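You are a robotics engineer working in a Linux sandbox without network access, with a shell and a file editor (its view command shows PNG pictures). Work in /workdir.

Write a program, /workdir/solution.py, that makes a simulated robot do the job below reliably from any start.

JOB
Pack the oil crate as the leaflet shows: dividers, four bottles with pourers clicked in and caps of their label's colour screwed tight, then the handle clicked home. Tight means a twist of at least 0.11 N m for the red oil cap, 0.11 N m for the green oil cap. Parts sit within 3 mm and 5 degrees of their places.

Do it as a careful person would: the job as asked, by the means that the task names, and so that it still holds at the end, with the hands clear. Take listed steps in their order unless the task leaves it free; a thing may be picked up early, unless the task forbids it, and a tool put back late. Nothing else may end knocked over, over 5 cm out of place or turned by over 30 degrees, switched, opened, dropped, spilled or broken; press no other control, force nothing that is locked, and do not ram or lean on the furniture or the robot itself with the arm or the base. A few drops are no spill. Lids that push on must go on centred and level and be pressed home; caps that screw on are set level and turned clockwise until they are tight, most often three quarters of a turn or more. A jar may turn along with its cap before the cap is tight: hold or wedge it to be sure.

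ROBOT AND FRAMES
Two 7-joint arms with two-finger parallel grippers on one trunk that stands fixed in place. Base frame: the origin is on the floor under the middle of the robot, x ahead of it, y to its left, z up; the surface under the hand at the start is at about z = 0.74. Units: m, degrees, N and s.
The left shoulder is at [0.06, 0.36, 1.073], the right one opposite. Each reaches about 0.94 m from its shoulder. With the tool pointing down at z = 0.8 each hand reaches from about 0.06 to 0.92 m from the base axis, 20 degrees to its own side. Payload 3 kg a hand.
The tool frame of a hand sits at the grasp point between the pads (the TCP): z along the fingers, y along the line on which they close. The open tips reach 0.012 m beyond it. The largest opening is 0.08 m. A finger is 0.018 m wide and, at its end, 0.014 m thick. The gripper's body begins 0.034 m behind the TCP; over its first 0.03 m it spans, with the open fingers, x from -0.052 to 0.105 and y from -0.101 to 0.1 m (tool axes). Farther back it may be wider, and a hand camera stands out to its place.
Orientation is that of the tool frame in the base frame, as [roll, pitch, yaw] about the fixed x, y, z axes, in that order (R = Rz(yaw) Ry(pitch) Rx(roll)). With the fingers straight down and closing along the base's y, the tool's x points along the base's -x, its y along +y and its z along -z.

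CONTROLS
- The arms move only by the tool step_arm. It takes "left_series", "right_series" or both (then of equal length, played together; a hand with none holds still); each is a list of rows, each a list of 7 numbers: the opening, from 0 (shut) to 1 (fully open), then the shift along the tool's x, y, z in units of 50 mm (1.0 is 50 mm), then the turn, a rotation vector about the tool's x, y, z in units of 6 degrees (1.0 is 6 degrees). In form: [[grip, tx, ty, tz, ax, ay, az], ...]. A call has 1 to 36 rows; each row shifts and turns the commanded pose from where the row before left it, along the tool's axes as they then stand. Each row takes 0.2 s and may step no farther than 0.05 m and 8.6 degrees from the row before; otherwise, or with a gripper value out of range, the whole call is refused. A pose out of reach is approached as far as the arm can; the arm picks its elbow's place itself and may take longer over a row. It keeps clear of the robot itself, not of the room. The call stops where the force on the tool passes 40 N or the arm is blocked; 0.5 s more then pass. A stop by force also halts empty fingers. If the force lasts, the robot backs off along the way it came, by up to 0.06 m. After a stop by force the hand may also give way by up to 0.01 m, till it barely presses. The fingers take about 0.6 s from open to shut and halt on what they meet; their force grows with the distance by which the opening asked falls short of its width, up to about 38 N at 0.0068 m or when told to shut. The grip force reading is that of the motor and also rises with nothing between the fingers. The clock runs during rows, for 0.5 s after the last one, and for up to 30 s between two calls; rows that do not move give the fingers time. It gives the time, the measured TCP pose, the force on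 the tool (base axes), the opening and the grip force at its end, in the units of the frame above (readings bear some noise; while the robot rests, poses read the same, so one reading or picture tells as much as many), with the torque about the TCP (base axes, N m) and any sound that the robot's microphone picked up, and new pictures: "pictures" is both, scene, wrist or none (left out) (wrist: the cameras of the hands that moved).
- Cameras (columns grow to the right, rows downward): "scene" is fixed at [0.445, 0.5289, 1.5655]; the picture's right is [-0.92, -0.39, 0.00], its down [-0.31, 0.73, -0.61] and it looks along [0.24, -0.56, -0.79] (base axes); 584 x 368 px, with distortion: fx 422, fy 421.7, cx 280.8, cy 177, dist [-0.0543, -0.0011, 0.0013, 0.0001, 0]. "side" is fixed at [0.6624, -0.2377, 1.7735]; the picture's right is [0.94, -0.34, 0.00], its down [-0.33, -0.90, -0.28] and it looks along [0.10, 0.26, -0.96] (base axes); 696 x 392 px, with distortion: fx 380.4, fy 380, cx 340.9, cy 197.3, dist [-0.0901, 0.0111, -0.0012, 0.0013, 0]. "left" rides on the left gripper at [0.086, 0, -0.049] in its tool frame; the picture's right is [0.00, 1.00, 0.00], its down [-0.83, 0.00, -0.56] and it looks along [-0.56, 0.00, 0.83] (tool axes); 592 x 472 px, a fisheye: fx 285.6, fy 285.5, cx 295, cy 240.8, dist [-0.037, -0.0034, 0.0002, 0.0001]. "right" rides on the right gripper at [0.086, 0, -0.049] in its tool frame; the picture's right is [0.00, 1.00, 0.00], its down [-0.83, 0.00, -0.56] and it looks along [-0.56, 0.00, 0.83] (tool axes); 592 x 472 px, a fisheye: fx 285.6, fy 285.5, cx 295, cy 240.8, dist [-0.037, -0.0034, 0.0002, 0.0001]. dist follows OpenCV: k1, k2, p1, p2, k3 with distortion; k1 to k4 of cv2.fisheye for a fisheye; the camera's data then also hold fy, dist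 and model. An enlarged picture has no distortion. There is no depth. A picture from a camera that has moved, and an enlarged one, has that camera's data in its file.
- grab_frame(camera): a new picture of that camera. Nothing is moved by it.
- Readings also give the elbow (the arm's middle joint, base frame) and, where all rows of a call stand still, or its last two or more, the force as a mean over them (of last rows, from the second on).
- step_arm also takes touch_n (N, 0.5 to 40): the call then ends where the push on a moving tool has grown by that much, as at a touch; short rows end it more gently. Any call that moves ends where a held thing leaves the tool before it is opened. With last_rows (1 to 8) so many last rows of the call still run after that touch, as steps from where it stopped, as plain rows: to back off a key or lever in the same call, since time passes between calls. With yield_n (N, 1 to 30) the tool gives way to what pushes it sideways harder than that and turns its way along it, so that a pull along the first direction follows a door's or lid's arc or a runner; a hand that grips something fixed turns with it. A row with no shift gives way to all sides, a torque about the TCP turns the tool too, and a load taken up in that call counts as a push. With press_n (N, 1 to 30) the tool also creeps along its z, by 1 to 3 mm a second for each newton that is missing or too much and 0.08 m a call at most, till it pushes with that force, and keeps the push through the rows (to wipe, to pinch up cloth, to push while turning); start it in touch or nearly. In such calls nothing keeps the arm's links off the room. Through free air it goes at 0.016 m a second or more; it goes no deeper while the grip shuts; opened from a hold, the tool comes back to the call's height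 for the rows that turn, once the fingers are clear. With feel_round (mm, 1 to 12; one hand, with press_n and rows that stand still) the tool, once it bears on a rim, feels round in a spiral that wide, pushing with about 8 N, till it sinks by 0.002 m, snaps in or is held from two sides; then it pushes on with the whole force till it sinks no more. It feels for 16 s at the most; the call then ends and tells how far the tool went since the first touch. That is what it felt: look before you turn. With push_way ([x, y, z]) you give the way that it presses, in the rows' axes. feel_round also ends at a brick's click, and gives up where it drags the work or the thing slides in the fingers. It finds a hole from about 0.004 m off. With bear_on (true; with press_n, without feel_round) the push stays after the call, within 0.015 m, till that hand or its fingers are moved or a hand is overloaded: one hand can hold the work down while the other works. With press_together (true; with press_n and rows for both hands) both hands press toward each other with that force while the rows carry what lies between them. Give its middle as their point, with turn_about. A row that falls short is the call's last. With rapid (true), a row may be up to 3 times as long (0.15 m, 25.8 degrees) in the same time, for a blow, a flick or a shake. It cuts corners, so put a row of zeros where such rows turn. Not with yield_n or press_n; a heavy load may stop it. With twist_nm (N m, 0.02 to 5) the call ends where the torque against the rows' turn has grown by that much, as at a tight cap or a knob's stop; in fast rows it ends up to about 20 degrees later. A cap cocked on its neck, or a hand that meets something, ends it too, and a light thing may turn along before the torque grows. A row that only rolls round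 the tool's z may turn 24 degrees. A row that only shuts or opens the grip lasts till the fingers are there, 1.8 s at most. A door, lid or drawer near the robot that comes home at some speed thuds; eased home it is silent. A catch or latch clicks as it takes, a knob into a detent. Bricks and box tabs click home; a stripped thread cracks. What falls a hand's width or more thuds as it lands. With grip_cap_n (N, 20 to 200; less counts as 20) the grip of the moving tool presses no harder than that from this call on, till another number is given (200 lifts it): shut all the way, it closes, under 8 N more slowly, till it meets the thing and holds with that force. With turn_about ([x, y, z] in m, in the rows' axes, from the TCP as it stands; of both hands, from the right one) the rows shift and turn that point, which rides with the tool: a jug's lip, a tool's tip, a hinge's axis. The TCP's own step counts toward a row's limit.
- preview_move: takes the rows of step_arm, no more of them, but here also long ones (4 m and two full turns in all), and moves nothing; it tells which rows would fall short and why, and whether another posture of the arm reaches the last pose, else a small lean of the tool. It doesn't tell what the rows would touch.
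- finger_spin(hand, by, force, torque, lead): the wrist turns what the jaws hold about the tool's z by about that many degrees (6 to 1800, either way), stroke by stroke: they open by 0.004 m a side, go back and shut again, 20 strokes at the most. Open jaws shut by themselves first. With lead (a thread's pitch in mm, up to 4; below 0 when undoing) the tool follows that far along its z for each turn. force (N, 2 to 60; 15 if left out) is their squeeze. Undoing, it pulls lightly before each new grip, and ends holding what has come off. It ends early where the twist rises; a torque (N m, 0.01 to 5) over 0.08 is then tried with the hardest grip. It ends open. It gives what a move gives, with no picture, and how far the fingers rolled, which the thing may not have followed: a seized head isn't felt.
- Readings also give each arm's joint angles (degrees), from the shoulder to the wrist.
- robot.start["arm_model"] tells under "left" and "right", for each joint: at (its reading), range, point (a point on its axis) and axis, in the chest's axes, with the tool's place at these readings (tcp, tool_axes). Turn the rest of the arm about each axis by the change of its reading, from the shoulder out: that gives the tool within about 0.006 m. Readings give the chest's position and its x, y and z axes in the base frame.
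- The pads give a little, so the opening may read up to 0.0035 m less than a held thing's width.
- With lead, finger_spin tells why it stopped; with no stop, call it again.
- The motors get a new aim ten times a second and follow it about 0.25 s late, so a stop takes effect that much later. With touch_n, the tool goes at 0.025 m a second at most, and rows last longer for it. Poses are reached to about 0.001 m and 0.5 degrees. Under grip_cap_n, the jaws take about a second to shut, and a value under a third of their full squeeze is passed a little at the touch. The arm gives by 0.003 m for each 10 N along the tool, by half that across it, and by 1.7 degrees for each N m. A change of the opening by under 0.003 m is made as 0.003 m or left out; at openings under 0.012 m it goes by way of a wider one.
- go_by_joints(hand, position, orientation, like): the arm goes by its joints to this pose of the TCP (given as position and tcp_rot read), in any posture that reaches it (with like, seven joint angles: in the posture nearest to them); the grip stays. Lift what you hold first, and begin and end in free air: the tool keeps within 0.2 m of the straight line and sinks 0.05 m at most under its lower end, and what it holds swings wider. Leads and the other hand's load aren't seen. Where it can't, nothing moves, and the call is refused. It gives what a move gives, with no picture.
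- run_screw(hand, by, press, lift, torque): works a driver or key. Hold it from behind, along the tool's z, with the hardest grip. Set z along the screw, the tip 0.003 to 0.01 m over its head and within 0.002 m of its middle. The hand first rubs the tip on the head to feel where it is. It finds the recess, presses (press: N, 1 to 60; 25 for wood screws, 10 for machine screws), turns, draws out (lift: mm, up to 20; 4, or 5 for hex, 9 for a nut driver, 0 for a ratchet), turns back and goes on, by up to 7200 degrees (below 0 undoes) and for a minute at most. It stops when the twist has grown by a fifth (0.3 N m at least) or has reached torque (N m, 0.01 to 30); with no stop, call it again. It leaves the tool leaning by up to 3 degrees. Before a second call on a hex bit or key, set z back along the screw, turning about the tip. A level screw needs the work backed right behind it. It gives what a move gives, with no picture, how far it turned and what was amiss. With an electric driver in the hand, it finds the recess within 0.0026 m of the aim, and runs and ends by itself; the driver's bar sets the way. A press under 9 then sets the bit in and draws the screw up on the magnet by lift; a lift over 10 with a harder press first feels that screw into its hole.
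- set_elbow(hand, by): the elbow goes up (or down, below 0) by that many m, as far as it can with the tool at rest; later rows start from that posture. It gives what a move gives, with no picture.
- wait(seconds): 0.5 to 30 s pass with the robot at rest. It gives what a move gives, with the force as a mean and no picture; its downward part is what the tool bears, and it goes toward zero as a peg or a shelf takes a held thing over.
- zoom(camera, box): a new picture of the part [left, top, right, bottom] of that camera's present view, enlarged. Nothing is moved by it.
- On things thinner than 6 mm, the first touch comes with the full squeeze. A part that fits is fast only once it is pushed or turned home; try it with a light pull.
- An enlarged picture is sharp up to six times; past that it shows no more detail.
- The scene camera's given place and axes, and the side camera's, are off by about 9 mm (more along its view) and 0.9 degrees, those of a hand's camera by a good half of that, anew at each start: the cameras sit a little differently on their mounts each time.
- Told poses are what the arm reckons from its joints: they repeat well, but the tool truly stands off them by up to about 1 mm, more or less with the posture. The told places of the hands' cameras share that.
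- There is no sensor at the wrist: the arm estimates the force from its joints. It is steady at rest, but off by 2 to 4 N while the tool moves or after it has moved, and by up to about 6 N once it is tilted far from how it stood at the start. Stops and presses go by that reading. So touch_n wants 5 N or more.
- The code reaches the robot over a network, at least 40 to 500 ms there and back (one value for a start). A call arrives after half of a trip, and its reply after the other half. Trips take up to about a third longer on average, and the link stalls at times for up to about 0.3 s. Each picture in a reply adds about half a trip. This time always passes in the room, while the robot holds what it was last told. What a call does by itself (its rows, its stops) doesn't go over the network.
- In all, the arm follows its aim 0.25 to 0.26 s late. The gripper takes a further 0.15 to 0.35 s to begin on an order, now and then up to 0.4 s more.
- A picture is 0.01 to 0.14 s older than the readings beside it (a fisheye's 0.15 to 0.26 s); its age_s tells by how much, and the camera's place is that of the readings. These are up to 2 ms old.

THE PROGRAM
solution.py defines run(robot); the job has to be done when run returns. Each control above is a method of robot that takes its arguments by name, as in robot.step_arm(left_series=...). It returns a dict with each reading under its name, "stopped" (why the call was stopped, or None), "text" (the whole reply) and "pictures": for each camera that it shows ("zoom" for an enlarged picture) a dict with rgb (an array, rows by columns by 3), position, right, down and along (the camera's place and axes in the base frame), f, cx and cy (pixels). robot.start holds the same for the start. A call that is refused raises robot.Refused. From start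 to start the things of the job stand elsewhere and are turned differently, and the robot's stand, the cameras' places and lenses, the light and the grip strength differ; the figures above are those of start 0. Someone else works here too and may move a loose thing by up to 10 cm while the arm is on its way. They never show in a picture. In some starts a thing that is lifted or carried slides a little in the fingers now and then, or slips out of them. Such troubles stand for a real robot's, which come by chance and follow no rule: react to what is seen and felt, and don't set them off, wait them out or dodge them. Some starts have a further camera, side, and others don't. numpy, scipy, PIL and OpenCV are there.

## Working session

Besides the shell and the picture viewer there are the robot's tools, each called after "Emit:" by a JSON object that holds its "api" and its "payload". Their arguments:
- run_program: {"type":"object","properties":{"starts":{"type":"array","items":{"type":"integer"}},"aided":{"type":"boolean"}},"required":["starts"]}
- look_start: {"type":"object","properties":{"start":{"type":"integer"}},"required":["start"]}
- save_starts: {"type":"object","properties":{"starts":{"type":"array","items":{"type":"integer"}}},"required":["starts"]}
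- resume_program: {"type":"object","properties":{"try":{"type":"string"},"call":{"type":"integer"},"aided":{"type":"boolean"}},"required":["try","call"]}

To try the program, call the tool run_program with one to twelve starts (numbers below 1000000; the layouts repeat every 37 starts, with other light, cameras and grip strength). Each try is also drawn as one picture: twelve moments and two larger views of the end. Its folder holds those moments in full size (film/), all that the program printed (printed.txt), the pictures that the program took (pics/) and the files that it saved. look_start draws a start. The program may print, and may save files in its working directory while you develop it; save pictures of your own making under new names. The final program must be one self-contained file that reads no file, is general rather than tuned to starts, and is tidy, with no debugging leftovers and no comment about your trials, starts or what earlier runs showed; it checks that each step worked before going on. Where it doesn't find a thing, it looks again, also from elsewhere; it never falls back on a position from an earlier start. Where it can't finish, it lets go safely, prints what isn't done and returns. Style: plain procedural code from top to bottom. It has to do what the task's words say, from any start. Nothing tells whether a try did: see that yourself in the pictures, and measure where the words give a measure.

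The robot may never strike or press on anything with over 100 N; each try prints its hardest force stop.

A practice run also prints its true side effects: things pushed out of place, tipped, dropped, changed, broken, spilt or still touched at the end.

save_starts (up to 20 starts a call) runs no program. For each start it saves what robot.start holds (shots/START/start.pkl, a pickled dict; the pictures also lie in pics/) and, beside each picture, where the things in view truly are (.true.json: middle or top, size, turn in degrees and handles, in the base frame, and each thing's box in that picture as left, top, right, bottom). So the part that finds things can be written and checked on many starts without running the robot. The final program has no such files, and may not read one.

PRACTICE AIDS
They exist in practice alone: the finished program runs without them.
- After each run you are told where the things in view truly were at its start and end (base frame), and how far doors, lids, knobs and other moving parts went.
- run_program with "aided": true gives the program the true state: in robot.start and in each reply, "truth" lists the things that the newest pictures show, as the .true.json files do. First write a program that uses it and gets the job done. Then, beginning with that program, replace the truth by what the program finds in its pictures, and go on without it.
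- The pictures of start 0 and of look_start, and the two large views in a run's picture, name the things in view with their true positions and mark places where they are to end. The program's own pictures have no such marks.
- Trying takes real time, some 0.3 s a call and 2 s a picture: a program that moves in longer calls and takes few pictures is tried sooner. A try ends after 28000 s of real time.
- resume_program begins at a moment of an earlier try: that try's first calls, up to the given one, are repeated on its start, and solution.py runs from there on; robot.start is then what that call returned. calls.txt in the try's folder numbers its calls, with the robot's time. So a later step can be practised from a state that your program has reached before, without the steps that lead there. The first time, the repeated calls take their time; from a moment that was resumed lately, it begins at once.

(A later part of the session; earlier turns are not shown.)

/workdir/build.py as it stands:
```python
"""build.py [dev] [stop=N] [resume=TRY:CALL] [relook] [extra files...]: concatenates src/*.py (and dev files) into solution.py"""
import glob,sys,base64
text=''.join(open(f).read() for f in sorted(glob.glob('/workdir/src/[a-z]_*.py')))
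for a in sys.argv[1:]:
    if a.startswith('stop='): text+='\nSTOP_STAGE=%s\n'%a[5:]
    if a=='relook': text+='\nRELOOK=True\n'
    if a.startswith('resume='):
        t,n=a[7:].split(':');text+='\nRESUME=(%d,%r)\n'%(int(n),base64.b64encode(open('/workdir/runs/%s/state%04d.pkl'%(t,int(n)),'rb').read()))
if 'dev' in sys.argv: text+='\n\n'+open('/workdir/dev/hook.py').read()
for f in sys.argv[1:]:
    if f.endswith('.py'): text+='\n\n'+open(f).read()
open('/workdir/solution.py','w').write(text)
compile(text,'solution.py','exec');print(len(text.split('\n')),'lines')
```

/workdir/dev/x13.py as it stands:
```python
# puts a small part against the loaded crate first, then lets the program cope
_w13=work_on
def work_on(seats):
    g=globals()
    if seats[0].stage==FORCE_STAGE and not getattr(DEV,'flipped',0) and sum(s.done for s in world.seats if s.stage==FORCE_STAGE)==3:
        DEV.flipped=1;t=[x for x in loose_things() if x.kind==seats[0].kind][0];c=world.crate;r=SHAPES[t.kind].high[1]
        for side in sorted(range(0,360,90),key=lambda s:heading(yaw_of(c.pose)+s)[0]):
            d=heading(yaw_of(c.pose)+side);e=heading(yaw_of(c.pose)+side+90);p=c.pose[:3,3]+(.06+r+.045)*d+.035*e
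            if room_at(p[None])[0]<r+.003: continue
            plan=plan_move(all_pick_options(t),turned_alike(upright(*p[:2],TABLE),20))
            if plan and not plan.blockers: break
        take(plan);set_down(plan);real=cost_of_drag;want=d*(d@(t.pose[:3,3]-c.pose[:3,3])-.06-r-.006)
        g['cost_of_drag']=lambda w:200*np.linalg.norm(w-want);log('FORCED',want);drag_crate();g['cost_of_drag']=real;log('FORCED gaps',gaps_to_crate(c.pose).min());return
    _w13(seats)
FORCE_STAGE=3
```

```bash
cd /workdir && cat src/f_arm.py src/g_plan.py
```

```text
# ---------------------------------------------------------------- moving the arms

HOME = {"left": (0.45, 0.45, 1.08), "right": (0.45, -0.45, 1.08)}
USUAL_POSTURE = [0, -25, 0, 144, 0, 62, 0]
SIDE = {"left": 1, "right": -1}
OTHER = {"left": "right", "right": "left"}
FINGERS_DOWN = frame(turn=(0, 180, 0))
FULL_OPENING = 0.08


class Trouble(Exception):
    """A step went wrong; a fresh look at the table may show how to go on."""


def tool_of(hand):
    pose = frame(world.reading[hand + "_position"])
    pose[:3, :3] = Rotation.from_euler("xyz", world.reading[hand + "_tcp_rot"], degrees=True).as_matrix()
    return pose


def width_of(hand):
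    return world.reading[hand + "_gripper_width"]


def held_by(hand):
    return next((thing for thing in world.things if thing.holder == hand), None)


def call(control, **arguments):
    """Uses one of the robot's controls, keeps its readings, and notices when a held thing is gone."""
    reply = getattr(world.robot, control)(**arguments)
    world.reading.update(reply)
    for hand in HANDS:
        moved = hand + "_series" in arguments or arguments.get("hand") == hand
        if moved and (reply["stopped"] or "press_n" in arguments or control != "step_arm"):
            world.aim[hand] = tool_of(hand)
    for hand in HANDS:
        thing = held_by(hand)
        if thing:
            relocate(thing, tool_of(hand) @ thing.grip)
            if width_of(hand) < 0.5 * world.held_width[hand]:
                thing.holder = None
                if thing is not world.crate:
                    forget(thing)
                raise Trouble(f"the {thing.kind} slipped out of the {hand} hand")
    return reply


def tool_pose(place, yaw, lean=(0, 0, 0)):
    """At yaw 0 the fingers close along y with the camera toward the robot; lean is a level rotation vector."""
    return frame(place, lean) @ upright(0, 0, 0, yaw) @ FINGERS_DOWN


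def middle_yaw(hand, place):
    """The yaw at which the wrist's last joint is in the middle of its range."""
    return bearing(place - SHOULDER[hand]) - 45 * SIDE[hand]


def angles_of(hand, pose):
    lean, middle = turn_between(-UP, pose[:3, 2]), middle_yaw(hand, pose[:3, 3])
    return middle + wrap(yaw_of(frame(turn=-lean) @ pose @ FINGERS_DOWN) - middle), lean


def spare_reach(hand, pose):
    """How much farther from the shoulder the wrist could be."""
    along = pose[:3, 2]
    flange = pose[:3, 3] - 0.207 * along - SHOULDER[hand]
    return 0.719 - np.hypot(flange @ along, np.linalg.norm(np.cross(flange, along)) - 0.088)


def from_shoulders(places):
    """Level distances from the left shoulder and from the right."""
    return np.array([np.linalg.norm(places[..., :2] - SHOULDER[hand][:2], axis=-1) for hand in HANDS])


def steps_between(hand, start, goal, stride):
    (yaw, lean), (last_yaw, last_lean) = angles_of(hand, start), angles_of(hand, goal)
    way = goal[:3, 3] - start[:3, 3]
    count = int(max(np.linalg.norm(way) / stride, (abs(last_yaw - yaw) + np.linalg.norm(last_lean - lean)) / 8)) + 1
    return [tool_pose(start[:3, 3] + part * way, yaw + part * (last_yaw - yaw), lean + part * (last_lean - lean))
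            for part in np.arange(1, count + 1) / count]


def still(hand, count):
    return [[world.opening[hand] / FULL_OPENING, 0, 0, 0, 0, 0, 0]] * count


def turning(hand, step, count):
    """Rows that each roll the tool by so many degrees, clockwise as it looks along its fingers."""
    return [[world.opening[hand] / FULL_OPENING, 0, 0, 0, 0, 0, step / 6]] * count


def rows_along(hand, poses):
    steps = [inverse(last) @ pose for last, pose in zip([world.aim[hand]] + poses, poses)]
    return [[float(value) for value in (world.opening[hand] / FULL_OPENING, *step[:3, 3] / 0.05, *turn_of(step) / 6)] for step in steps]


def poses_through(hand, goals, stride):
    """Steps that lead from the present aim through the poses, with a pause at each corner."""
    poses = []
    for goal in goals:
        poses += poses[-1:] + steps_between(hand, poses[-1] if poses else world.aim[hand], goal, stride)
    return poses


def rows_through(hand, goals, stride=0.04):
    return rows_along(hand, poses_through(hand, goals, stride))


def play(series, pictures="none", **options):
    """Plays rows for one hand or both; returns the last reply."""
    count = max(map(len, series.values()))
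    for first in range(0, count, 36):
        parts = {hand: (rows + still(hand, count))[:count][first:first + 36] for hand, rows in series.items()}
        for hand, rows in parts.items():
            for row in np.array(rows):
                world.aim[hand] = world.aim[hand] @ frame(0.05 * row[1:4], 6 * row[4:])
        reply = call("step_arm", **{hand + "_series": rows for hand, rows in parts.items()}, **options,
                     pictures=pictures if first + 36 >= count else "none")
        if reply["stopped"] and not options:
            raise Trouble(f"the arm was stopped: {reply['stopped']}")
        if reply["stopped"]:
            break
    return reply


def is_at(hand, goal, place_within, turn_within):
    miss = inverse(tool_of(hand)) @ goal
    return abs(miss[:3, 3]).max() < place_within and abs(turn_of(miss)).max() < turn_within


def move(hand, *goals, stride=0.04, pictures="none"):
    """Moves through the poses and makes sure that the last one is reached.

    Rows are relative, so the aim kept here is drawn halfway toward the reading each time, lest it drift.
    """
    for _ in range(3):
        reply = play({hand: rows_through(hand, goals, stride) + still(hand, 2 * (pictures != "none"))}, pictures)
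        if not goals or is_at(hand, goals[-1], 0.0025, 1.2):
            drift = inverse(world.aim[hand]) @ tool_of(hand)
            world.aim[hand] = world.aim[hand] @ frame(drift[:3, 3] / 2, turn_of(drift) / 2)
            return reply
        world.aim[hand], goals = tool_of(hand), goals[-1:]
    raise Trouble(f"the {hand} arm doesn't reach its aim")


def move_exactly(hand, goal):
    for _ in range(4):
        move(hand, goal)
        if is_at(hand, goal, 0.0006, 0.35):
            break


def can_reach(hand, *goals):
    poses = poses_through(hand, goals, 0.04)
    rows = rows_along(hand, poses[::-(len(poses) // 36 + 1)][::-1])
    return "short" not in world.robot.preview_move(**{hand + "_series": rows})["text"]


def feel(hand, by, force):
    """Moves slowly till something is touched; tells whether it was."""
    return bool(play({hand: rows_through(hand, [shifted(world.aim[hand], by)], 0.004)}, touch_n=force)["stopped"])


def lift(hand, height):
    play({hand: rows_through(hand, [shifted(world.aim[hand], height * UP)], 0.02)})


def is_held_up(hand):
    return tool_of(hand)[2, 3] - world.aim[hand][2, 3] > 0.0016


def wiggle(hand):
    """Slides the tool round in a small level spiral and back to its middle."""
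    spiral = [shifted(world.aim[hand], 0.000125 * k * heading(40 * k)) for k in (*range(4, 25), 12, 0)]
    play({hand: rows_along(hand, spiral)})


def set_opening(hand, opening):
    world.opening[hand] = min(opening, FULL_OPENING)
    play({hand: still(hand, 1)})


def view_from(hand, picture):
    return make_view(hand, picture, world.reading[hand + "_position"], width_of(hand))


def look(hand, *goals):
    """Moves through the poses, if any, and takes a picture at rest."""
    return view_from(hand, move(hand, *goals, pictures="wrist")["pictures"][hand])


def enlarge(view, points):
    """A new, enlarged picture of these points from where the view was taken."""
    spots, size = project(view, points), vec(*view.image.shape[1::-1])
    half = np.clip(np.ptp(spots, axis=0).max() / 2 + 12, 140, 200)
    middle = np.clip((spots.min(0) + spots.max(0)) / 2, half, size - half)
    box = [int(value) for value in (*(middle - half), *(middle + half))]
    return view_from(view.hand, call("zoom", camera=view.hand, box=box)["pictures"]["zoom"])


# ---------------------------------------------------------------- choosing grips and ways

# For each family: how wide it is between the pads, and how much wider the fingers open around it.
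GRIP_WIDTH = {"crate": 0.0088, "divider": 0.005, "bottle": 0.026, "pourer": 0.013, "cap": 0.032, "handle": 0.013}
GRIP_PLAY = {"crate": 0.016, "divider": 0.018, "bottle": 0.016, "pourer": 0.014, "cap": 0.016, "handle": 0.016}
RELEASE_PLAY = 0.008

# Where along its axis a toppled thing is held, and how wide it is there.
TOPPLED_GRIP = {"pourer": (0.0105, 0.0225), "cap": (0.015, 0.032)}

STEEPEST_LEAN = 55
FINGERTIP = 0.012


def hand_boxes(opening):
    """Low and high corners of the boxes that make up the half of a hand on its +y side."""
    half = opening / 2
    return np.array([[(-0.0095, half, -0.008), (0.0095, half + 0.0145, FINGERTIP)],
                     [(-0.012, half + 0.004, -0.034), (0.012, half + 0.026, -0.008)],
                     [(-0.026, 0, -0.105), (0.026, 0.103, -0.034)],
                     [(-0.053, 0, -0.09), (0.106, 0.017, -0.034)],
                     [(-0.05, 0, -0.2), (0.05, 0.105, -0.105)]])


def hand_points(opening, step):
    half = np.vstack([grid(*[np.linspace(a, b, int((b - a) / step) + 2) for a, b in box.T]) for box in hand_boxes(opening)])
    return np.vstack([half, half * (1, -1, 1)])


HAND_CORNERS = hand_points(0.04, 1)


def obstacles(*ignored):
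    """Points of all that stands around, and the thing to which each belongs."""
    things = [thing for thing in world.things if not (thing.holder or thing in ignored or thing.seat and world.crate.holder)]
    clouds = [world.fixtures] + [cloud_of(thing) for thing in things]
    return np.vstack(clouds), np.repeat(np.array([None] + things), [len(cloud) for cloud in clouds])


def is_toppled(thing):
    """Tells of a small part whether it lies; one hand can stand it up."""
    return is_round(thing) and tilt_of(thing.pose) > 20


def has_fallen(thing):
    """Tells of a big part whether it lies; it takes both hands to bring it upright."""
    return not is_round(thing) and slant_of(thing.pose) > 20


def can_park(thing):
    return thing is not None and not thing.seat and family(thing) in ("bottle", "pourer", "cap")


def gaps_to_hand(local, opening):
    """Distances from the hand of points that are given in the tool's axes."""
    boxes, local = hand_boxes(opening)[:, :, None], np.c_[local[:, 0], abs(local[:, 1]), local[:, 2]]
    return np.linalg.norm(np.maximum(boxes[:, 0] - local, local - boxes[:, 1]).clip(0), axis=2).min(0)


def off_middle(hand, tool):
    return abs(angles_of(hand, tool)[0] - middle_yaw(hand, tool[:3, 3]))


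def rate(hand, tool, opening, around):
    """The cost of a tool pose, and the loose things that would have to make way for it."""
    spare, twist = spare_reach(hand, tool), off_middle(hand, tool)
    if spare < 0.004 or twist > 150 or SIDE[hand] * tool[1, 3] < -0.25 or tilt_of(tool) < 180 - STEEPEST_LEAN:
        return np.inf, set()
    corners = apply(tool, HAND_CORNERS)
    if (corners[:, 2] - level_at(corners)).min() < 0.0005:
        return np.inf, set()
    points, owners = around
    local = apply(inverse(tool), points)
    near = (abs(local[:, :2]).max(1) < 0.13) & (local[:, 2] < 0.03)
    gaps = gaps_to_hand(local[near], opening)
    blockers = set(filter(can_park, set(owners[near][gaps < 0.004])))
    gap = gaps[[owner not in blockers for owner in owners[near]] if blockers else ...].min(initial=1)
    if gap < 0.001:
        return np.inf, set()
    cost = ramp(gap, 0.016, 0.004) + 6 * ramp(gap, 0.004, 0.001) + ramp(spare, 0.02, 0.004) + 0.4 * (twist / 150) ** 2
    return cost + 3 * len(blockers), blockers


def way_to_hold(hold, width, cost=0.0, lean=np.eye(4), rest=np.eye(4), slack=0.003):
    """The tool's pose in a thing's axes; the thing may have to follow a lean of the tool, and may be put down at a slant."""
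    return SimpleNamespace(hold=hold, width=width, cost=cost, lean=lean, rest=rest, slack=slack)


def toppled_holds(thing):
    """Holds from the side of the thing's top, each with the least slant at which it can then be put down."""
    (height, width), tilt = TOPPLED_GRIP[family(thing)], tilt_of(thing.pose)
    upward = thing.pose[2, :3]
    spins = [bearing(-upward)] if tilt < 170 else range(0, 360, 30)
    slants = sorted(turn[1] + more for turn, _, _ in RESTS[thing.kind] for more in range(0, 32, 2))
    rests = [resting(thing.kind, (0, slant, 0)) for slant in slants if slant < tilt - 20]
    ways = []
    for spin, pitch, yaw, beyond in grid(spins, span(54, 3), (0, 180), (0, 0.003, 0.006)):
        hold = frame((0, 0, height), (0, pitch - tilt, 0)) @ tool_pose((0, 0, beyond), yaw)
        rest = next((rest for rest in rests if apply(rest @ hold, HAND_CORNERS)[:, 2].min() > 0.002), None)
        if rest is not None:
            spun = upright(0, 0, 0, spin)
            steepest = max(abs(pitch), abs(pitch - tilt + tilt_of(rest)))
            ways.append(way_to_hold(spun @ hold, width, 0.15 * tilt_of(rest) + 0.02 * steepest + 50 * beyond, rest=rest @ inverse(spun)))
    return ways


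def rough_holds(thing):
    """Steeply leaning holds on a small part, which serve only to carry it, as it rests, to a place with more room."""
    middle, ways = apply(thing.pose, TOPPLED_GRIP[family(thing)][0] * UP), []
    rest = shifted(thing.pose, -vec(*middle[:2], cloud_of(thing)[:, 2].min()))
    for yaw, pitch, beyond in grid(range(0, 360, 15), span(48, 8), (0, 0.004, 0.008)):
        tool = tool_pose(middle, yaw) @ frame(turn=(0, pitch, 0)) @ frame((0, 0, -beyond))
        width, askew = np.ptp(cloud_of(thing) @ tool[:3, 1]), abs(np.sin(2 * np.arccos(thing.pose[:3, 2] @ tool[:3, 1])))
        cost = 0.03 * abs(pitch) + 150 * beyond + 2 * askew
        ways.append(way_to_hold(inverse(thing.pose) @ tool, width, cost, rest=rest, slack=0.35 * width))
    return ways


def pinches(thing):
    """Holds across the width of a big part that lies, which leave its top free for the other hand."""
    if family(thing) == "divider":
        sites = [(frame((along, 0, 0.028), (side, 0, 0)), 0.056) for side, along in grid((90, -90), (-0.046, 0.046))]
        beyonds, pitches, rolls = (0.006, 0.0105, 0.012), span(15, 15), span(18, 3)
    elif family(thing) == "bottle":
        sites = [(upright(0, 0, 0.05 + along, side) @ frame(turn=(0, 90, 0)), 0.058 if side % 90 else 0.046)
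                 for side, along in grid(range(0, 360, 45), span(0.03, 0.015))]
        beyonds, pitches, rolls = (0, 0.006, 0.012), span(45, 15), [0]
    else:
        sites = [(frame((leg, 0, 0.08 + along), (side, 0, 0)) @ upright(0, 0, 0, 90), 0.0055)
                 for leg, side, along in grid((-0.06325, 0.06325), (90, -90), span(0.03, 0.015))]
        beyonds, pitches, rolls = (0, 0.005, 0.009), span(15, 15), [0]
    ways = []
    for (site, width), beyond, pitch, roll in product(sites, beyonds, pitches, rolls):
        turned = site @ frame(turn=(roll, pitch, 0))
        if abs((thing.pose @ turned)[2, 1]) < (0.08 if roll else 0.4) and tilt_of(thing.pose @ turned) < STEEPEST_LEAN:
            sunk, across = width * np.sin(np.radians(abs(roll))) / 2, width * np.cos(np.radians(roll))
            cost = 150 * beyond + 0.04 * abs(pitch) + 0.1 * abs(roll)
            ways += [way_to_hold(turned @ tool_pose((0, 0, beyond - sunk), yaw), across, cost, slack=0.25 * width + 0.002) for yaw in (0, 180)]
    return ways


def divider_holds(thing):
    """Holds on the upper edge; a standing divider has play in its stand and follows a slight roll of the tool."""
    fallen, ways = has_fallen(thing), []
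    edges, rolls = ((0, 180), [0]) if fallen else ([180 * (tilt_of(thing.pose) > 90)], span(14, 2))
    for edge, along, yaw, roll in grid(edges, (0, -0.016, 0.016, -0.028, 0.028), (0, 180), rolls):
        hold = frame((0, 0, 0.028), (edge, 0, 0)) @ tool_pose((along, 0, 0.019), yaw)
        lean = frame((0, 0, 0.041), (roll, 0, 0)) @ frame((0, 0, -0.041))
        if fallen or abs((thing.pose @ hold @ lean)[2, 1]) < np.sin(np.radians(7)):
            ways.append(way_to_hold(hold, GRIP_WIDTH["divider"], 60 * abs(along) + 0.3 * abs(roll), lean))
    return ways


def holds(thing):
    width = GRIP_WIDTH[family(thing)]
    if is_toppled(thing):
        return toppled_holds(thing)
    if family(thing) == "crate":
        return [way_to_hold(upright(0, 0, 0, side) @ tool_pose((0.0556, along, 0.058), yaw), width)
                for side, along, yaw in grid(range(0, 360, 90), (-0.027, 0.027), (90, -90))]
    if family(thing) == "divider":
        return divider_holds(thing)
    if family(thing) == "handle":
        return [way_to_hold(tool_pose((0, 0, 0.15), yaw, (roll, 0, 0)), width, 0.15 * abs(roll)) for yaw, roll in grid((0, 180), span(24, 3))]
    height = {"bottle": 0.121, "pourer": 0.0265, "cap": 0.027}[family(thing)]
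    return [way_to_hold(tool_pose((0, 0, height + 0.00012 * abs(pitch)), yaw) @ frame(turn=(0, pitch, 0)), width, 0.6 * abs(pitch))
            for yaw, pitch in grid(range(0, 360, 15), span(14, 7))]


def failures_near(hand, pick):
    """The cost of trying again what went wrong before."""
    return 3 * sum(hand == other and apart(pick, failed) < 0.02 and np.linalg.norm(turn_of(inverse(pick) @ failed)) < 25
                   for other, failed in world.failed_picks)


def reachable(hand, thing, ways):
    """Those of the ways that are open to this hand where the thing rests, cheapest first."""
    around, options = obstacles(thing), []
    for way in sorted(ways, key=lambda way: way.cost):
        if options and way.cost > min(option.cost for option in options) + 4:
            break
        pick = thing.pose @ way.hold @ way.lean
        cost, blockers = rate(hand, pick, way.width + GRIP_PLAY[family(thing)], around)
        cost += failures_near(hand, pick)
        if cost < np.inf:
            options.append(SimpleNamespace(**{**vars(way), "cost": way.cost + cost}, hand=hand, thing=thing, pick=pick,
                                           blockers=blockers, passing=None))
    return sorted(options, key=lambda option: option.cost)


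def hands_clear(pinch, way, play):
    """Tells whether both hands can hold one thing in these ways, and whether each can draw back from there."""
    points = hand_points(way.width + play, 0.012)
    between = inverse(pinch.hold) @ way.hold
    apart_by = [frame((0, 0, back)) @ between for back in (0, 0.03, 0.06)] + [between @ frame((0, 0, -back)) for back in (0.03, 0.06)]
    return all(gaps_to_hand(apply(pose, points), pinch.width + play).min() > 0.007 for pose in apart_by)


def meeting_pose(holds_of):
    """The pose at which both hands hold a thing at ease, each leaning in from its own side; or None."""
    left, right = [holds_of[hand] for hand in HANDS]
    turn = Rotation.align_vectors([-UP, (0, -1, 0)], [left[:3, 2] + right[:3, 2], left[:3, 2] - right[:3, 2]])[0]
    vee = frame(turn=turn.as_rotvec(degrees=True)) @ frame(-(left[:3, 3] + right[:3, 3]) / 2)
    poses = [upright(min(tray[0, 3] for tray in world.trays) - 0.06, 0, 1.02, yaw) @ vee for yaw in sorted(span(40, 20), key=abs)]
    return next((pose for pose in poses if all(off_middle(hand, pose @ hold) < 110 and spare_reach(hand, pose @ hold) > 0.02
                                                and tilt_of(pose @ hold) > 130 for hand, hold in holds_of.items())), None)


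def passed_on(hand, thing):
    """The ways in which this hand can get a fallen thing from the other one, which pinches it as it lies."""
    giver, options = OTHER[hand], []
    first_steps = reachable(giver, thing, pinches(thing))[:40]
    for way in [way for way in holds(thing) if way.cost < 2]:
        for pinch in first_steps:
            meeting = meeting_pose({giver: pinch.hold, hand: way.hold})
            if meeting is not None and hands_clear(pinch, way, GRIP_PLAY[family(thing)]):
                options.append(SimpleNamespace(**{**vars(pinch), **vars(way), "hand": hand, "cost": 4 + pinch.cost + way.cost, "passing": pinch},
                                               meeting=meeting))
                break
    return options


def pick_options(hand, thing, ways_to_hold=holds):
    """The ways in which this hand can come to hold the thing, cheapest first."""
    options = reachable(hand, thing, ways_to_hold(thing))[:4 if is_round(thing) else 30]
    return sorted(options + (passed_on(hand, thing) if has_fallen(thing) else []), key=lambda option: option.cost)


def all_pick_options(thing, ways_to_hold=holds):
    options = [option for hand in HANDS for option in pick_options(hand, thing, ways_to_hold)]
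    return sorted(options, key=lambda option: option.cost)


def turned_away(thing, pose):
    """The cost of laying a small part down with its top away from the robot, where it is hard to take again."""
    if not is_round(thing) or tilt_of(pose) < 45:
        return 0
    return abs(wrap(bearing(pose[:3, 2]) - bearing(-pose[:3, 3]))) / 30


def plan_move(options, targets, ignored=()):
    """The cheapest pick together with a way to put the thing at one of the target poses, or None."""
    best = None
    for option in options:
        hand, around = option.hand, obstacles(option.thing, *ignored)
        for target in targets:
            if best and option.cost >= best.cost:
                break
            put = target @ option.rest @ option.hold
            cost, blockers = rate(hand, put, option.width + RELEASE_PLAY, around)
            cost += option.cost + abs(angles_of(hand, put)[0] - angles_of(hand, option.pick)[0]) / 900
            cost += turned_away(option.thing, target @ option.rest)
            if cost < (best.cost if best else np.inf):
                best = SimpleNamespace(**{**vars(option), "cost": cost, "blockers": option.blockers | blockers},
                                       target=target @ option.rest, put=put)
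    return best


def turned_alike(pose, step):
    return [pose @ upright(0, 0, 0, yaw) for yaw in range(0, 360, step)]


def within_reach(hand, tool):
    toward = heading(bearing(SHOULDER[hand] - tool[:3, 3]))
    while spare_reach(hand, tool) < 0.004:
        tool = shifted(tool, 0.003 * toward)
    return tool


def route_down(hand, goal):
    """Poses that lead to a goal close by: level till over it, then down."""
    return [shifted(goal, max(0, world.aim[hand][2, 3] - goal[2, 3]) * UP), goal]


def skyline(points, spread):
    """A function that tells how far given points lie below the highest of these points within the spread."""
    origin = vec(AREA[0][0] - 0.3, AREA[1][0] - 0.3)
    heights = np.full((260, 400), TRAY, np.float32)

    def cells(places):
        return tuple(np.clip(((places[:, :2] - origin) / 0.005).astype(int), 0, np.array(heights.shape) - 1).T)

    np.maximum.at(heights, cells(points), points[:, 2])
    heights = cv2.dilate(heights, cv2.getStructuringElement(cv2.MORPH_ELLIPSE, (2 * round(spread / 0.005) + 1,) * 2))
    return lambda places: heights[cells(places)] - places[:, 2]


def route(hand, goal):
    """Poses that lead to the goal: up, across above all that stands between, and down."""
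    start, held, depth_of = world.aim[hand], held_by(hand), skyline(obstacles()[0], 0.02)
    body = hand_points(max(width_of(hand), world.opening[hand]), 0.015)
    if held:
        body = np.vstack([body, apply(held.grip, SHAPES[held.kind].cloud) + 0.012 * UP])
    top = max(start[2, 3], goal[2, 3])
    for pose in [start] + steps_between(hand, start, goal, 0.015):
        top = max(top, pose[2, 3] + 0.015 + depth_of(apply(pose, body)).max())
    return [within_reach(hand, shifted(pose, (top - pose[2, 3]) * UP)) for pose in (start, goal) if top > pose[2, 3] + 0.001] + [goal]


def lying_flat(thing):
    """The pose of a fallen part once it has sunk flat on the table."""
    sides = [thing.pose[:3, :3] @ heading(side) for side in range(90, 450, 90 if family(thing) == "bottle" else 180)]
    middle = middle_of(thing)
    pose = frame(middle, turn_between(max(sides, key=lambda side: side[2]), UP)) @ shifted(thing.pose, -middle)
    return shifted(pose, (TABLE - apply(pose, SHAPES[thing.kind].cloud)[:, 2].min()) * UP)


def slides(thing):
    """Straight ways along which a fallen part can slide to where it can be pinched, each with its cost and blockers."""
    points, owners = around = obstacles(thing)
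    loose = np.array([can_park(owner) for owner in owners])
    depth_of, cloud, flat = skyline(points[~loose], 0.005), cloud_of(thing), Thing(thing.kind, lying_flat(thing))
    level_pinches = [pinch for pinch in pinches(flat) if tilt_of(flat.pose @ pinch.hold) > 179]
    for direction, length in grid(range(0, 360, 20), np.arange(0.02, 0.17, 0.02)):
        way = length * heading(direction)
        swept = [cloud + part * way for part in np.linspace(0, 1, 12)]
        snags = [(depth_of(places) > 0.006).sum() for places in swept]
        end = Thing(thing.kind, shifted(flat.pose, way + (level_at(middle_of(flat) + way) - TABLE) * UP))
        if room_at(cloud_of(end)).min() < 0.003 or depth_of(cloud_of(end)).max() > 0.006:
            continue
        cost, blockers = min((rate(hand, end.pose @ pinch.hold, pinch.width + GRIP_PLAY[family(thing)], around)
                              for hand in HANDS for pinch in level_pinches), key=lambda rating: rating[0])
        met = set(owners[loose][cKDTree(np.vstack(swept)[:, :2]).query(points[loose, :2])[0] < 0.01])
        cost += 15 * length + 3 * len(met - blockers) + 100 * (max(snags) - snags[0]) / len(cloud)
        if cost < np.inf:
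            yield SimpleNamespace(cost=cost, blockers=blockers | met, way=way, end=end, swept=np.vstack(swept))


def plan_slide(thing):
    """The cheapest way to slide a fallen part to open ground under shut fingers, or None."""
    around, best, middle = obstacles(thing), None, middle_of(thing)
    spots = middle + 0.6 * (cloud_of(thing)[::len(cloud_of(thing)) // 16] - middle)
    spots[:, 2] += skyline(cloud_of(thing), 0.01)(spots) + FINGERTIP
    for slide in sorted(slides(thing), key=lambda slide: slide.cost)[:6]:
        for hand, spot, yaw in product(HANDS, spots, range(0, 360, 30)):
            last = vec(*(spot + slide.way)[:2], cloud_of(slide.end)[:, 2].max() + FINGERTIP)
            tools = [tool_pose(place, yaw) for place in np.linspace(spot, last, 4)]
            cost, blockers = slide.cost + 30 * np.linalg.norm((spot - middle)[:2]) + failures_near(hand, tools[0]), slide.blockers
            for tool in tools:
                if cost < (best.cost if best else np.inf):
                    more, in_the_way = rate(hand, tool, 0, around)
                    cost, blockers = cost + more - 3 * len(in_the_way & blockers), blockers | in_the_way
            if cost < (best.cost if best else np.inf):
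                best = SimpleNamespace(**{**vars(slide), "cost": cost, "blockers": blockers}, hand=hand, thing=thing, width=0,
                                       pick=tools[0], put=tools[-1], passing=None)
    return best
```

```bash
cd /workdir && grep -o "^RESUME=([0-9]*" runs/055_start86/solution.py; grep -n "^RELOOK" runs/055_start86/solution.py; ls runs/054_start86/*.pkl runs/052_start86/*.pkl; cat dev/hook.py | cut -c1-260; cat dev/fz.py | cut -c1-220
```

```text
RESUME=(224
2312:RELOOK=True
runs/052_start86/fits.pkl
runs/052_start86/state0007.pkl
runs/052_start86/state0025.pkl
runs/052_start86/state0039.pkl
runs/052_start86/state0053.pkl
runs/052_start86/state0071.pkl
runs/052_start86/state0088.pkl
runs/052_start86/state0105.pkl
runs/052_start86/state0122.pkl
runs/052_start86/state0141.pkl
runs/052_start86/state0160.pkl
runs/052_start86/state0182.pkl
runs/052_start86/state0203.pkl
runs/052_start86/state0224.pkl
runs/052_start86/state0245.pkl
runs/052_start86/state0277.pkl
runs/052_start86/state0306.pkl
runs/052_start86/state0336.pkl
runs/052_start86/state0366.pkl
# ======== dev hook ========
import pickle,copy,time,traceback,base64
np.set_printoptions(linewidth=220,suppress=True,precision=2)
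DEV=SimpleNamespace(n=0,truth={},fits=[],stop=globals().get('STOP_STAGE',9),last=None,t0=time.process_time(),aided=False,events=[],qs=[])
KINDS={'oil gift crate':'crate','slotted divider':'divider','sesame oil bottle':'red bottle','perilla oil bottle':'green bottle','oil pourer':'pourer','red oil cap':'red cap','green oil cap':'green cap','crate handle':'handle'}
def log(*a):
    with open('log.txt','a') as f: print('%d %.0fs'%(DEV.n,world.reading.get('clock',0)),*a,file=f)
def extra(r): return [l[:110] for l in r['text'].split('\n') if not l.startswith(('clock','left_','right_','chest','left joints','right joints','left ','right ','stops so far'))]
def nearest_truth(kind,p):
    c=[t for t in (DEV.last or []) if KINDS.get(t['name'])==kind]
    return min(c,key=lambda t:np.linalg.norm(t['centre']-p)) if c else None
def err(thing):
    t=nearest_truth(thing.kind,middle_of(thing))
    if not t: return ''
    return 'err %s yaw %.1f tilt %.1f/%s'%(((middle_of(thing)-t['centre'])*1e3).round(1),0 if is_round(thing) else wrap(yaw_of(thing.pose)-t['yaw'],180),tilt_of(thing.pose),t['tilt'])
class Spy:
    def __init__(s,r): s.r=r;s.start=r.start;s.Refused=r.Refused
    def __getattr__(s,name):
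        def f(**k):
            r=getattr(s.r,name)(**k);DEV.n+=1
            if r.get('pictures'):
                for c,p in r['pictures'].items(): p['ref']=(int(p['rgb'][::7,::7].astype(int).sum()),c)
                if 'truth' in r and name!='zoom': DEV.last=r['truth']
            DEV.text=r.get('text','')
            if name!='preview_move':
                h='left' if 'left_series' in k or k.get('hand')=='left' else 'right'
                e=extra(r);o={a:b for a,b in k.items() if 'series' not in a and a not in('pictures','camera','box')}
                if (e or o) and h+'_position' in r: world.reading['clock']=r['clock'];log('   ',h[0],name if name!='step_arm' else '',o,r[h+'_position'],r[h+'_tcp_rot'],'F',r[h+'_wrist_force'],'w',r[h+'_gripper_width'],*(['T',r[h+'_torque']] if 'twist_nm' in k
            return r
        return f
_make_view=make_view
def make_view(hand,picture,place,width):
    v=_make_view(hand,picture,place,width);v.ref=(picture.get('ref'),hand,list(place),width);return v
def snapshot(): return copy.deepcopy({k:(v if k!='things' else v) for k,v in vars(world).items() if k not in('robot','reading')})
def plain(o,memo):
    if id(o) in memo: return memo[id(o)]
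    if isinstance(o,(Thing,SimpleNamespace)):
        n=memo[id(o)]=SimpleNamespace();n.__dict__.update({k:plain(v,memo) for k,v in vars(o).items()});n.is_thing=isinstance(o,Thing);return n
    if isinstance(o,list): return [plain(x,memo) for x in o]
    if isinstance(o,dict): return {k:plain(v,memo) for k,v in o.items()}
    return o.copy() if isinstance(o,(np.ndarray,set)) else o
def unplain(o,memo):
    if id(o) in memo: return memo[id(o)]
    if isinstance(o,SimpleNamespace):
        n=memo[id(o)]=Thing(None,None) if o.is_thing else SimpleNamespace();n.__dict__.update({k:unplain(v,memo) for k,v in vars(o).items() if k!='is_thing'});return n
    if isinstance(o,list): return [unplain(x,memo) for x in o]
    if isinstance(o,dict): return {k:unplain(v,memo) for k,v in o.items()}
    return o
def state(light=False): return plain({k:v for k,v in vars(world).items() if k not in(('robot','reading','room','fixtures') if light else ('robot','reading'))},{})
_fit_pose=fit_pose
def fit_pose(thing,views,ranges,spreads,pivot=None):
    r=_fit_pose(thing,views,ranges,spreads,pivot);DEV.q=r[1:];DEV.qs.append(r[1:])
    if thing in world.things and len(views)<=2 and len(DEV.qs)<3:
        with open('fits.pkl','ab') as f: pickle.dump(dict(n=DEV.n,world=state(True),i=world.things.index(thing),views=[v.ref for v in views],args=(ranges,spreads,pivot),result=r,truth=DEV.last),f)
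    return r
_locate=locate
def locate(thing,views,*a,**k):
    p=thing.pose.copy();DEV.q=(0,0);DEV.qs=[];ok=_locate(thing,views,*a,**k)
    if len(views)<=2 or not ok: log('  locate',thing.kind,ok,'q %.2f n %d'%max(DEV.qs),'moved',((thing.pose[:3,3]-p[:3,3])*1e3).round(1),err(thing))
    return ok
_measure_grip=measure_grip
def measure_grip(thing,views,*a):
    g=thing.grip.copy();DEV.qs=[];ok=_measure_grip(thing,views,*a);c=thing.grip@inverse(g)
    log('  grip',thing.kind,ok,'q %.2f n %d'%DEV.qs[0],*(['wide %.2f'%max(DEV.qs[1:])[0]] if DEV.qs[1:] else []),'change',(c[:3,3]*1e3).round(1),turn_of(c).round(1),err(thing));return ok
_take=take
def take(plan):
    y,l=angles_of(plan.hand,plan.pick);y2,l2=angles_of(plan.hand,plan.put)
    log('TAKE',plan.hand,plan.thing.kind,plan.pick[:3,3].round(3).tolist(),'yaw %.0f lean %.0f'%(y,np.linalg.norm(l)),'->',getattr(plan,'seat',None) and 'seat' or 'table',plan.put[:3,3].round(3).tolist(),'yaw %.0f lean %.0f cost %.1f'%(y2,np.linalg.norm(l2),pl
    _take(plan);log('  width',width_of(plan.hand),'J',plan.hand[0],world.reading[plan.hand+'_joint angles'])
_ease=ease_in
def ease_in(hand,goal,entry,within):
    DEV.w=[];ok=_ease(hand,goal,entry,within);log('  EASE',held_by(hand).kind,ok,'h %.1f'%(height_over(hand,goal)*1e3),'J',hand[0],world.reading[hand+'_joint angles'],'wiggles',DEV.w);return ok
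_home=is_home
def is_home(hand,seat):
    ok=_home(hand,seat);c=nearest_truth('crate',middle_of(world.crate));log('  HOME',seat.kind,ok,((middle_of(seat.part)-apply(seat_pose(seat),SHAPES[seat.kind].middle))*1e3).round(1),c and (c['centre'][:2],c['yaw']));return ok
_wiggle=wiggle
def wiggle(hand):
    z=tool_of(hand)[2,3];_wiggle(hand);DEV.w.append('%.4f>%.1f'%(z,(z-tool_of(hand)[2,3])*1e3))
_inspect=inspect
def inspect(thing,*a):
    DEV.qs=[];_inspect(thing,*a);t=world.things[-1];log('INSPECT',t.kind,middle_of(t).round(3).tolist(),'q %.2f'%max(DEV.qs)[0],err(t))
_can=can_reach
def can_reach(hand,*g):
    r=_can(hand,*g)
    if not r: log('  cannot reach',DEV.text[:200])
    return r
_stock=take_stock
def take_stock(views):
    m=_stock(views);log('STOCK missing',m,[(t.kind,middle_of(t).round(3).tolist(),round(tilt_of(t.pose))) for t in world.things if not t.seat and (5<tilt_of(t.pose)<175+9*is_round(t) or abs(cloud_of(t)[:,2].min()-level_at(middle_of(t)))>.002)]);return m
_Tinit=Trouble.__init__
DEV.troubles=0
def _ti(s,m): _Tinit(s,m);log('TROUBLE',m);DEV.troubles+=1
Trouble.__init__=_ti
class Stop(BaseException): pass
_work_on=work_on
def work_on(seats):
    pickle.dump(state(),open('state%04d.pkl'%DEV.n,'wb'));log('STATE stage',seats[0].stage,'cpu %.0f'%(time.process_time()-DEV.t0))
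    if seats[0].stage>=DEV.stop or DEV.troubles>=globals().get('MAXT',5): raise Stop()
    _work_on(seats)
_begin=begin
def begin(robot):
    _begin(robot)
    if globals().get('RESUME'):
        DEV.n=RESUME[0];vars(world).update(unplain(pickle.loads(base64.b64decode(RESUME[1])),{}))
        world.failed_picks=getattr(world,'failed_picks',[])
        for x in world.seats: x.done=getattr(x,'done',bool(x.part))
        real=look_over_table;g=globals()
        def once(): g['look_over_table']=real
        if not globals().get('RELOOK'): g['look_over_table']=once
        else: world.aim={h:tool_of(h) for h in HANDS}
def verdict(robot):
    T={}
    for c in ('scene','side','left','right'):
        try: r=robot.grab_frame(camera=c)
        except Exception: continue
        for t in r.get('truth',[]): T[t['name'],tuple(t['centre'])]=t
    T=list(T.values());C=[t for t in T if t['name']=='oil gift crate']
    if not C: return
    back=inverse(upright(*C[0]['centre'][:2],.74,C[0]['yaw']));out=[]
    Z={'divider':36,'bottle':72,'pourer':138.5,'cap':139,'handle':116}
    for t in T:
        k=KINDS.get(t['name'],t['name']);f=k.split()[-1]
        if f not in Z: continue
        p=apply(back,t['centre'])*1e3;e=np.r_[abs(p[:2])-(27.25 if f in('bottle','pourer','cap') else 0),p[2]-Z[f]]
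        y=0 if f in('cap','pourer') else wrap(t['yaw']-C[0]['yaw'],90 if f=='divider' else 180)
        if abs(e).max()>2.4 or abs(y)>3.5 or 2.5<t['tilt']<177.5: out.append('%s %s y%.0f t%s'%(k,e.round(0),y,t['tilt']) if abs(e).max()<25 else k+' OUT')
    log('VERDICT',len(T),out);print('VERDICT',len(T),out if len(out)<5 else len(out))
_run=run
def run(robot):
    robot=Spy(robot);DEV.last=robot.start.get('truth')
    try: _run(robot)
    except Stop: pass
    except Exception: log(traceback.format_exc());print(traceback.format_exc()[-600:])
    if 'truth' in robot.start: verdict(robot)
_call=call
DEV.seen={}
def call(control,**k):
    r=_call(control,**k)
    if 'truth' in r and r.get('pictures') and control!='zoom':
        for t in world.things:
            x=nearest_truth(t.kind,middle_of(t))
            if x and not t.seat and 0.012<np.linalg.norm(x['centre']-middle_of(t))<.13 and DEV.seen.get(id(t))!=tuple(x['centre']) and (t.holder or not any(np.linalg.norm(x['centre']-middle_of(o))<.008 for o in world.things)):
                DEV.seen[id(t)]=tuple(x['centre']);log('TRUTH',t.kind,t.holder,'off by',((x['centre']-middle_of(t))*1e3).round(),'tilt',x['tilt'])
    return r
_pass_on=pass_on
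def pass_on(plan):
    log('PASS',plan.thing.kind,'by',plan.passing.hand,'w %.1f'%(width_of(plan.passing.hand)*1e3));_pass_on(plan)
_plan_slide=plan_slide
def plan_slide(thing):
    p=_plan_slide(thing);log('SLIDE',thing.kind,p and ((p.way*1e3).round(),round(float(p.cost),1),[b.kind for b in p.blockers]));return p
_drag=drag_crate
def drag_crate():
    p=world.crate.pose;r=_drag();log('DRAG',r,((world.crate.pose-p)[:2,3]*1e3).round(),'turn %.0f'%wrap(yaw_of(world.crate.pose)-yaw_of(p)));return r
"""planning fuzzer: fz.py MODE FROM TO [v]; MODE none|move|drop|crate"""
from fv import *
import base,os
def first_states():
    S={}
    for d in sorted(glob.glob('/workdir/runs/03[1-9]_*')+glob.glob('/workdir/runs/04[0-26-9]_*')+glob.glob('/workdir/runs/0[5-9]*')):
        f=sorted(glob.glob(d+'/state*.pkl'))
        if f and int(f[0][-8:-4])<12: S[int(d.split('start')[1])%37]=(d.split('/')[-1],int(f[0][-8:-4]))
    return S
S=first_states();F=SimpleNamespace()
def sync(): world.reading={h+k:v for h in HANDS for k,v in (('_position',world.aim[h][:3,3]),('_tcp_rot',Rotation.from_matrix(world.aim[h][:3,:3]).as_euler('xyz',degrees=True)),('_gripper_width',.08),('_joint angles',[0]
def group(t): return [t]+[o for o in world.things if o.seat] if t is world.crate else [t]
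def is_free(t,pose,gap):
    c=apply(pose,SHAPES[t.kind].cloud);low=c[c[:,2]<c[:,2].min()+.012]
    if room_at(low).min()<.002: return False
    o=np.vstack([cloud_of(x) for x in world.things if x not in group(t)])
    inside=abs(apply(inverse(world.crate.pose),c)[:,:2]).max(1).min()<.06 and t is not world.crate
    return cKDTree(o[:,:2]).query(c[:,:2])[0].min()>gap and not inside
def levelled(t,pose):
    c=apply(pose,SHAPES[t.kind].cloud);return shifted(pose,(level_at(c.mean(0))-c[:,2].min())*UP)
def shove(t):
    for _ in range(40):
        m=t.pose[:3,3];p=levelled(t,frame(m+F.rng.uniform(.04,.1)*heading(F.rng.uniform(0,360)),(0,0,F.rng.uniform(-25,25)))@shifted(t.pose,-m))
        if is_free(t,p,.012): relocate(t,p);F.log.append('MOVED %s to %s'%(t.kind,middle_of(t).round(3)));return True
def drop(t,plan):
    for _ in range(200):
        a=F.rng.random();at=a*plan.pick[:3,3]+(1-a)*plan.put[:3,3]+F.rng.normal(0,.04,3)
        turns=[r[0] for r in RESTS[t.kind]]+[(180,0,0)]*('cap' in t.kind) if is_round(t) else [(90,0,0)]
        p=levelled(t,upright(*at,F.rng.uniform(0,360))@resting(t.kind,turns[F.rng.integers(len(turns))]))
        if is_free(t,p,.002): t.pose=p;F.log.append('DROPPED %s at %s tilt %.0f'%(t.kind,middle_of(t).round(3),tilt_of(p)));return True
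class Again(Exception): pass
def take(plan):
    t=plan.thing;F.n+=1;h=plan.hand
    F.log.append('%s %s%s%s c%.1f'%(h[0],t.kind,'' if hasattr(plan,'seat') else ' PARK',' PASS'*bool(plan.passing),plan.cost))
    if F.n>=F.at and not F.hit:
        if F.mode=='move' and t.kind not in STANDS: F.hit=shove(t)
        elif F.mode=='crate': F.hit=shove(world.crate)
        elif F.mode=='drop' and is_round(t): F.hit=drop(t,plan)
        elif F.mode=='big' and not is_round(t) and t is not world.crate: F.hit=drop(t,plan)
        if F.hit: raise Again()
    world.busy={h};world.aim[h]=plan.put;sync();F.cost=max(F.cost,plan.cost)
def set_down(plan):
    t=plan.thing;p=plan.target
    if is_round(t):
        ts=[r[0][1] for r in RESTS[t.kind]]+[180];tl=min(ts,key=lambda x:abs(x-tilt_of(p)-10*(tilt_of(p)<35)*0))
        p=levelled(t,upright(*apply(p,SHAPES[t.kind].middle),bearing(p[:3,2]))@resting(t.kind,(0,tl,0)))
    relocate(t,p)
def pack(plan):
    take(plan);t,s=plan.thing,plan.seat;t.seat,s.part,s.done=s,t,True;t.pose=seat_pose(s)@plan.turn
def let_go(h,t,p):
    if t is world.crate: F.log.append('DRAG %s'%(p-t.pose)[:2,3].round(2))
    relocate(t,p)
def slide(thing):
    plan=base.plan_slide(thing)
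    if not plan or plan.blockers: return plan and base.clear_way(plan,plan.swept)
    F.log.append('SLIDE');thing.pose=plan.end.pose;return True
def look_over_table():
    pass
for k,v in dict(take=take,set_down=set_down,pack=pack,let_go=let_go,slide_clear=slide,can_take=lambda p:True,move=lambda *a,**k:None,look_over_table=look_over_table).items(): setattr(base,k,v)
def episode(mode,seed):
    t,n=S[sorted(S)[seed%len(S)]];load_state(t,n);world.failed_picks=[];sync()
    for x in world.seats: x.done=getattr(x,'done',False)
    F.rng=np.random.default_rng(seed);F.mode,F.n,F.hit,F.log,F.cost=mode,0,False,[],0;F.at=F.rng.integers(1,19);res='steps';F.name=t
    for _ in range(34):
        if not open_seats(): res='ok';break
        try: base.work_on(open_seats())
        except Again: pass
        except Trouble as e: res=str(e);break
    return res
if __name__=='__main__':
    mode=sys.argv[1];bad=0;t0=time.time();seeds=range(int(sys.argv[2]),int(sys.argv[3])) if sys.argv[2].isdigit() else eval(sys.argv[2])
    for seed in seeds:
        r=episode(mode,seed);bad+=r!='ok'
        if r!='ok' or 'v' in sys.argv or F.n>26: print(seed,F.name,r,'n',F.n,'cost %.1f'%F.cost,[l for l in F.log if l[0].isupper() or 'vv' in sys.argv],flush=True)
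    print('layouts',len(S),'bad',bad,'of',len(seeds),'%.0fs'%(time.time()-t0))
def draw(name):
    im=np.full((900,520,3),255,np.uint8)
    def px(p): return np.c_[(p[:,0]-.42)*1000,(.4-p[:,1])*1000].astype(int)
    for u in px(world.fixtures): cv2.circle(im,tuple(map(int,u)),1,(170,170,170),-1)
    for t in world.things:
        col={'r':(0,0,220),'g':(0,160,0),'p':(200,0,0)}.get(t.kind[0],(0,120,170))
        for s in SHAPES[t.kind].solids: cv2.polylines(im,[cv2.convexHull(px(apply(t.pose,s.corners)).astype(np.int32))],True,col,1,cv2.LINE_AA)
    cv2.putText(im,name,(5,15),0,.5,(0,0,0));return imls: cannot access 'runs/054_start86/*.pkl': No such file or directory
```

```bash
cd /workdir && python build.py dev resume=052_start86:224 relook dev/x13.py
```

```text
2485 lines
```

Emit:
{"api": "resume_program", "payload": {"try": "052_start86", "call": 224, "aided": true}}

```text
start 86: the program ran to its end; ended at 1273 s after 232 calls; force stops 0; side effects: none; picture: runs/056_start86/film.png
truly, at the start (base frame, m): oil gift crate middle [0.705, -0.019, 0.773], turned -17.0 degrees; slotted divider middle [0.846, 0.23, 0.773], turned -90.0 degrees; slotted divider middle [0.891, 0.23, 0.773], turned -90.0 degrees; sesame oil bottle middle [0.752, 0.303, 0.809], turned -10.0 degrees; sesame oil bottle middle [0.764, -0.316, 0.809], turned -89.0 degrees; perilla oil bottle middle [0.772, 0.167, 0.809], turned 98.0 degrees; perilla oil bottle middle [0.79, -0.179, 0.809], turned -108.0 degrees; oil pourer middle [0.674, 0.286, 0.756], turned -72.0 degrees; red oil cap middle [0.598, 0.136, 0.755], turned -1.0 degrees; oil pourer middle [0.683, -0.238, 0.756], turned -140.0 degrees; red oil cap middle [0.662, -0.183, 0.76], turned -89.0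 degrees; oil pourer middle [0.646, 0.231, 0.756], turned -39.0 degrees; green oil cap middle [0.603, 0.297, 0.755], turned -22.0 degrees; oil pourer middle [0.777, -0.241, 0.756], turned 86.0 degrees; green oil cap middle [0.692, -0.36, 0.76], turned -121.0 degrees; crate handle middle [0.873, -0.265, 0.825], turned -89.0 degrees
truly, at the end (base frame, m): oil gift crate middle [0.72, 0.001, 0.773], turned -22.0 degrees; slotted divider middle [0.72, 0.001, 0.776], turned -22.0 degrees; slotted divider middle [0.72, 0.001, 0.776], turned -112.0 degrees; sesame oil bottle middle [0.734, -0.034, 0.812], turned -23.0 degrees; sesame oil bottle middle [0.686, -0.013, 0.812], turned -23.0 degrees; perilla oil bottle middle [0.706, 0.035, 0.812], turned 158.0 degrees; perilla oil bottle middle [0.756, 0.015, 0.812], turned 158.0 degrees; red oil cap middle [0.686, -0.013, 0.879], turned -40.0 degrees; red oil cap middle [0.734, -0.034, 0.879], turned -65.0 degrees; green oil cap middle [0.706, 0.035, 0.879], turned -30.0 degrees; green oil cap middle [0.756, 0.015, 0.879], turned -97.0 degrees; crate handle middle [0.72, 0.001, 0.856], turned -22.0 degrees
The crate is packed.
VERDICT 14 []
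```

```bash
cd /workdir && python build.py >/dev/null; head -20 dev/fv.py | cut -c1-200; cd dev; export OMP_NUM_THREADS=1 OPENBLAS_NUM_THREADS=1; (timeout 3000 python fz.py drop 1000 1150 > /tmp/fz_drop.txt 2>&1; timeout 3000 python fz.py big 2000 2100 > /tmp/fz_big.txt 2>&1) > /dev/null 2>&1 &
sleep 1; echo started
```

```text
"""replay of logged fits: load(try) -> records; setup(rec) -> thing, views"""
from base import *
import json,base
def load(t):
    R=[]
    with open(f'/workdir/runs/{t}/fits.pkl','rb') as f:
        while True:
            try: R.append(pickle.load(f));R[-1]['try']=t
            except EOFError: return R
def unplain(o,memo):
    if id(o) in memo: return memo[id(o)]
    if isinstance(o,SimpleNamespace):
        n=memo[id(o)]=Thing(None,None) if o.is_thing else SimpleNamespace();n.__dict__.update({k:unplain(v,memo) for k,v in vars(o).items() if k!='is_thing'});return n
    if isinstance(o,list): return [unplain(x,memo) for x in o]
    if isinstance(o,dict): return {k:unplain(v,memo) for k,v in o.items()}
    return o
INDEX={}
def picture(t,n,c):
    if (t,c) not in INDEX:
        INDEX[t,c]={int(cv2.imread(f)[::7,::7].astype(int).sum()):f[:-4] for f in glob.glob(f'/workdir/runs/{t}/pics/*_{c}.png')}
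started
```

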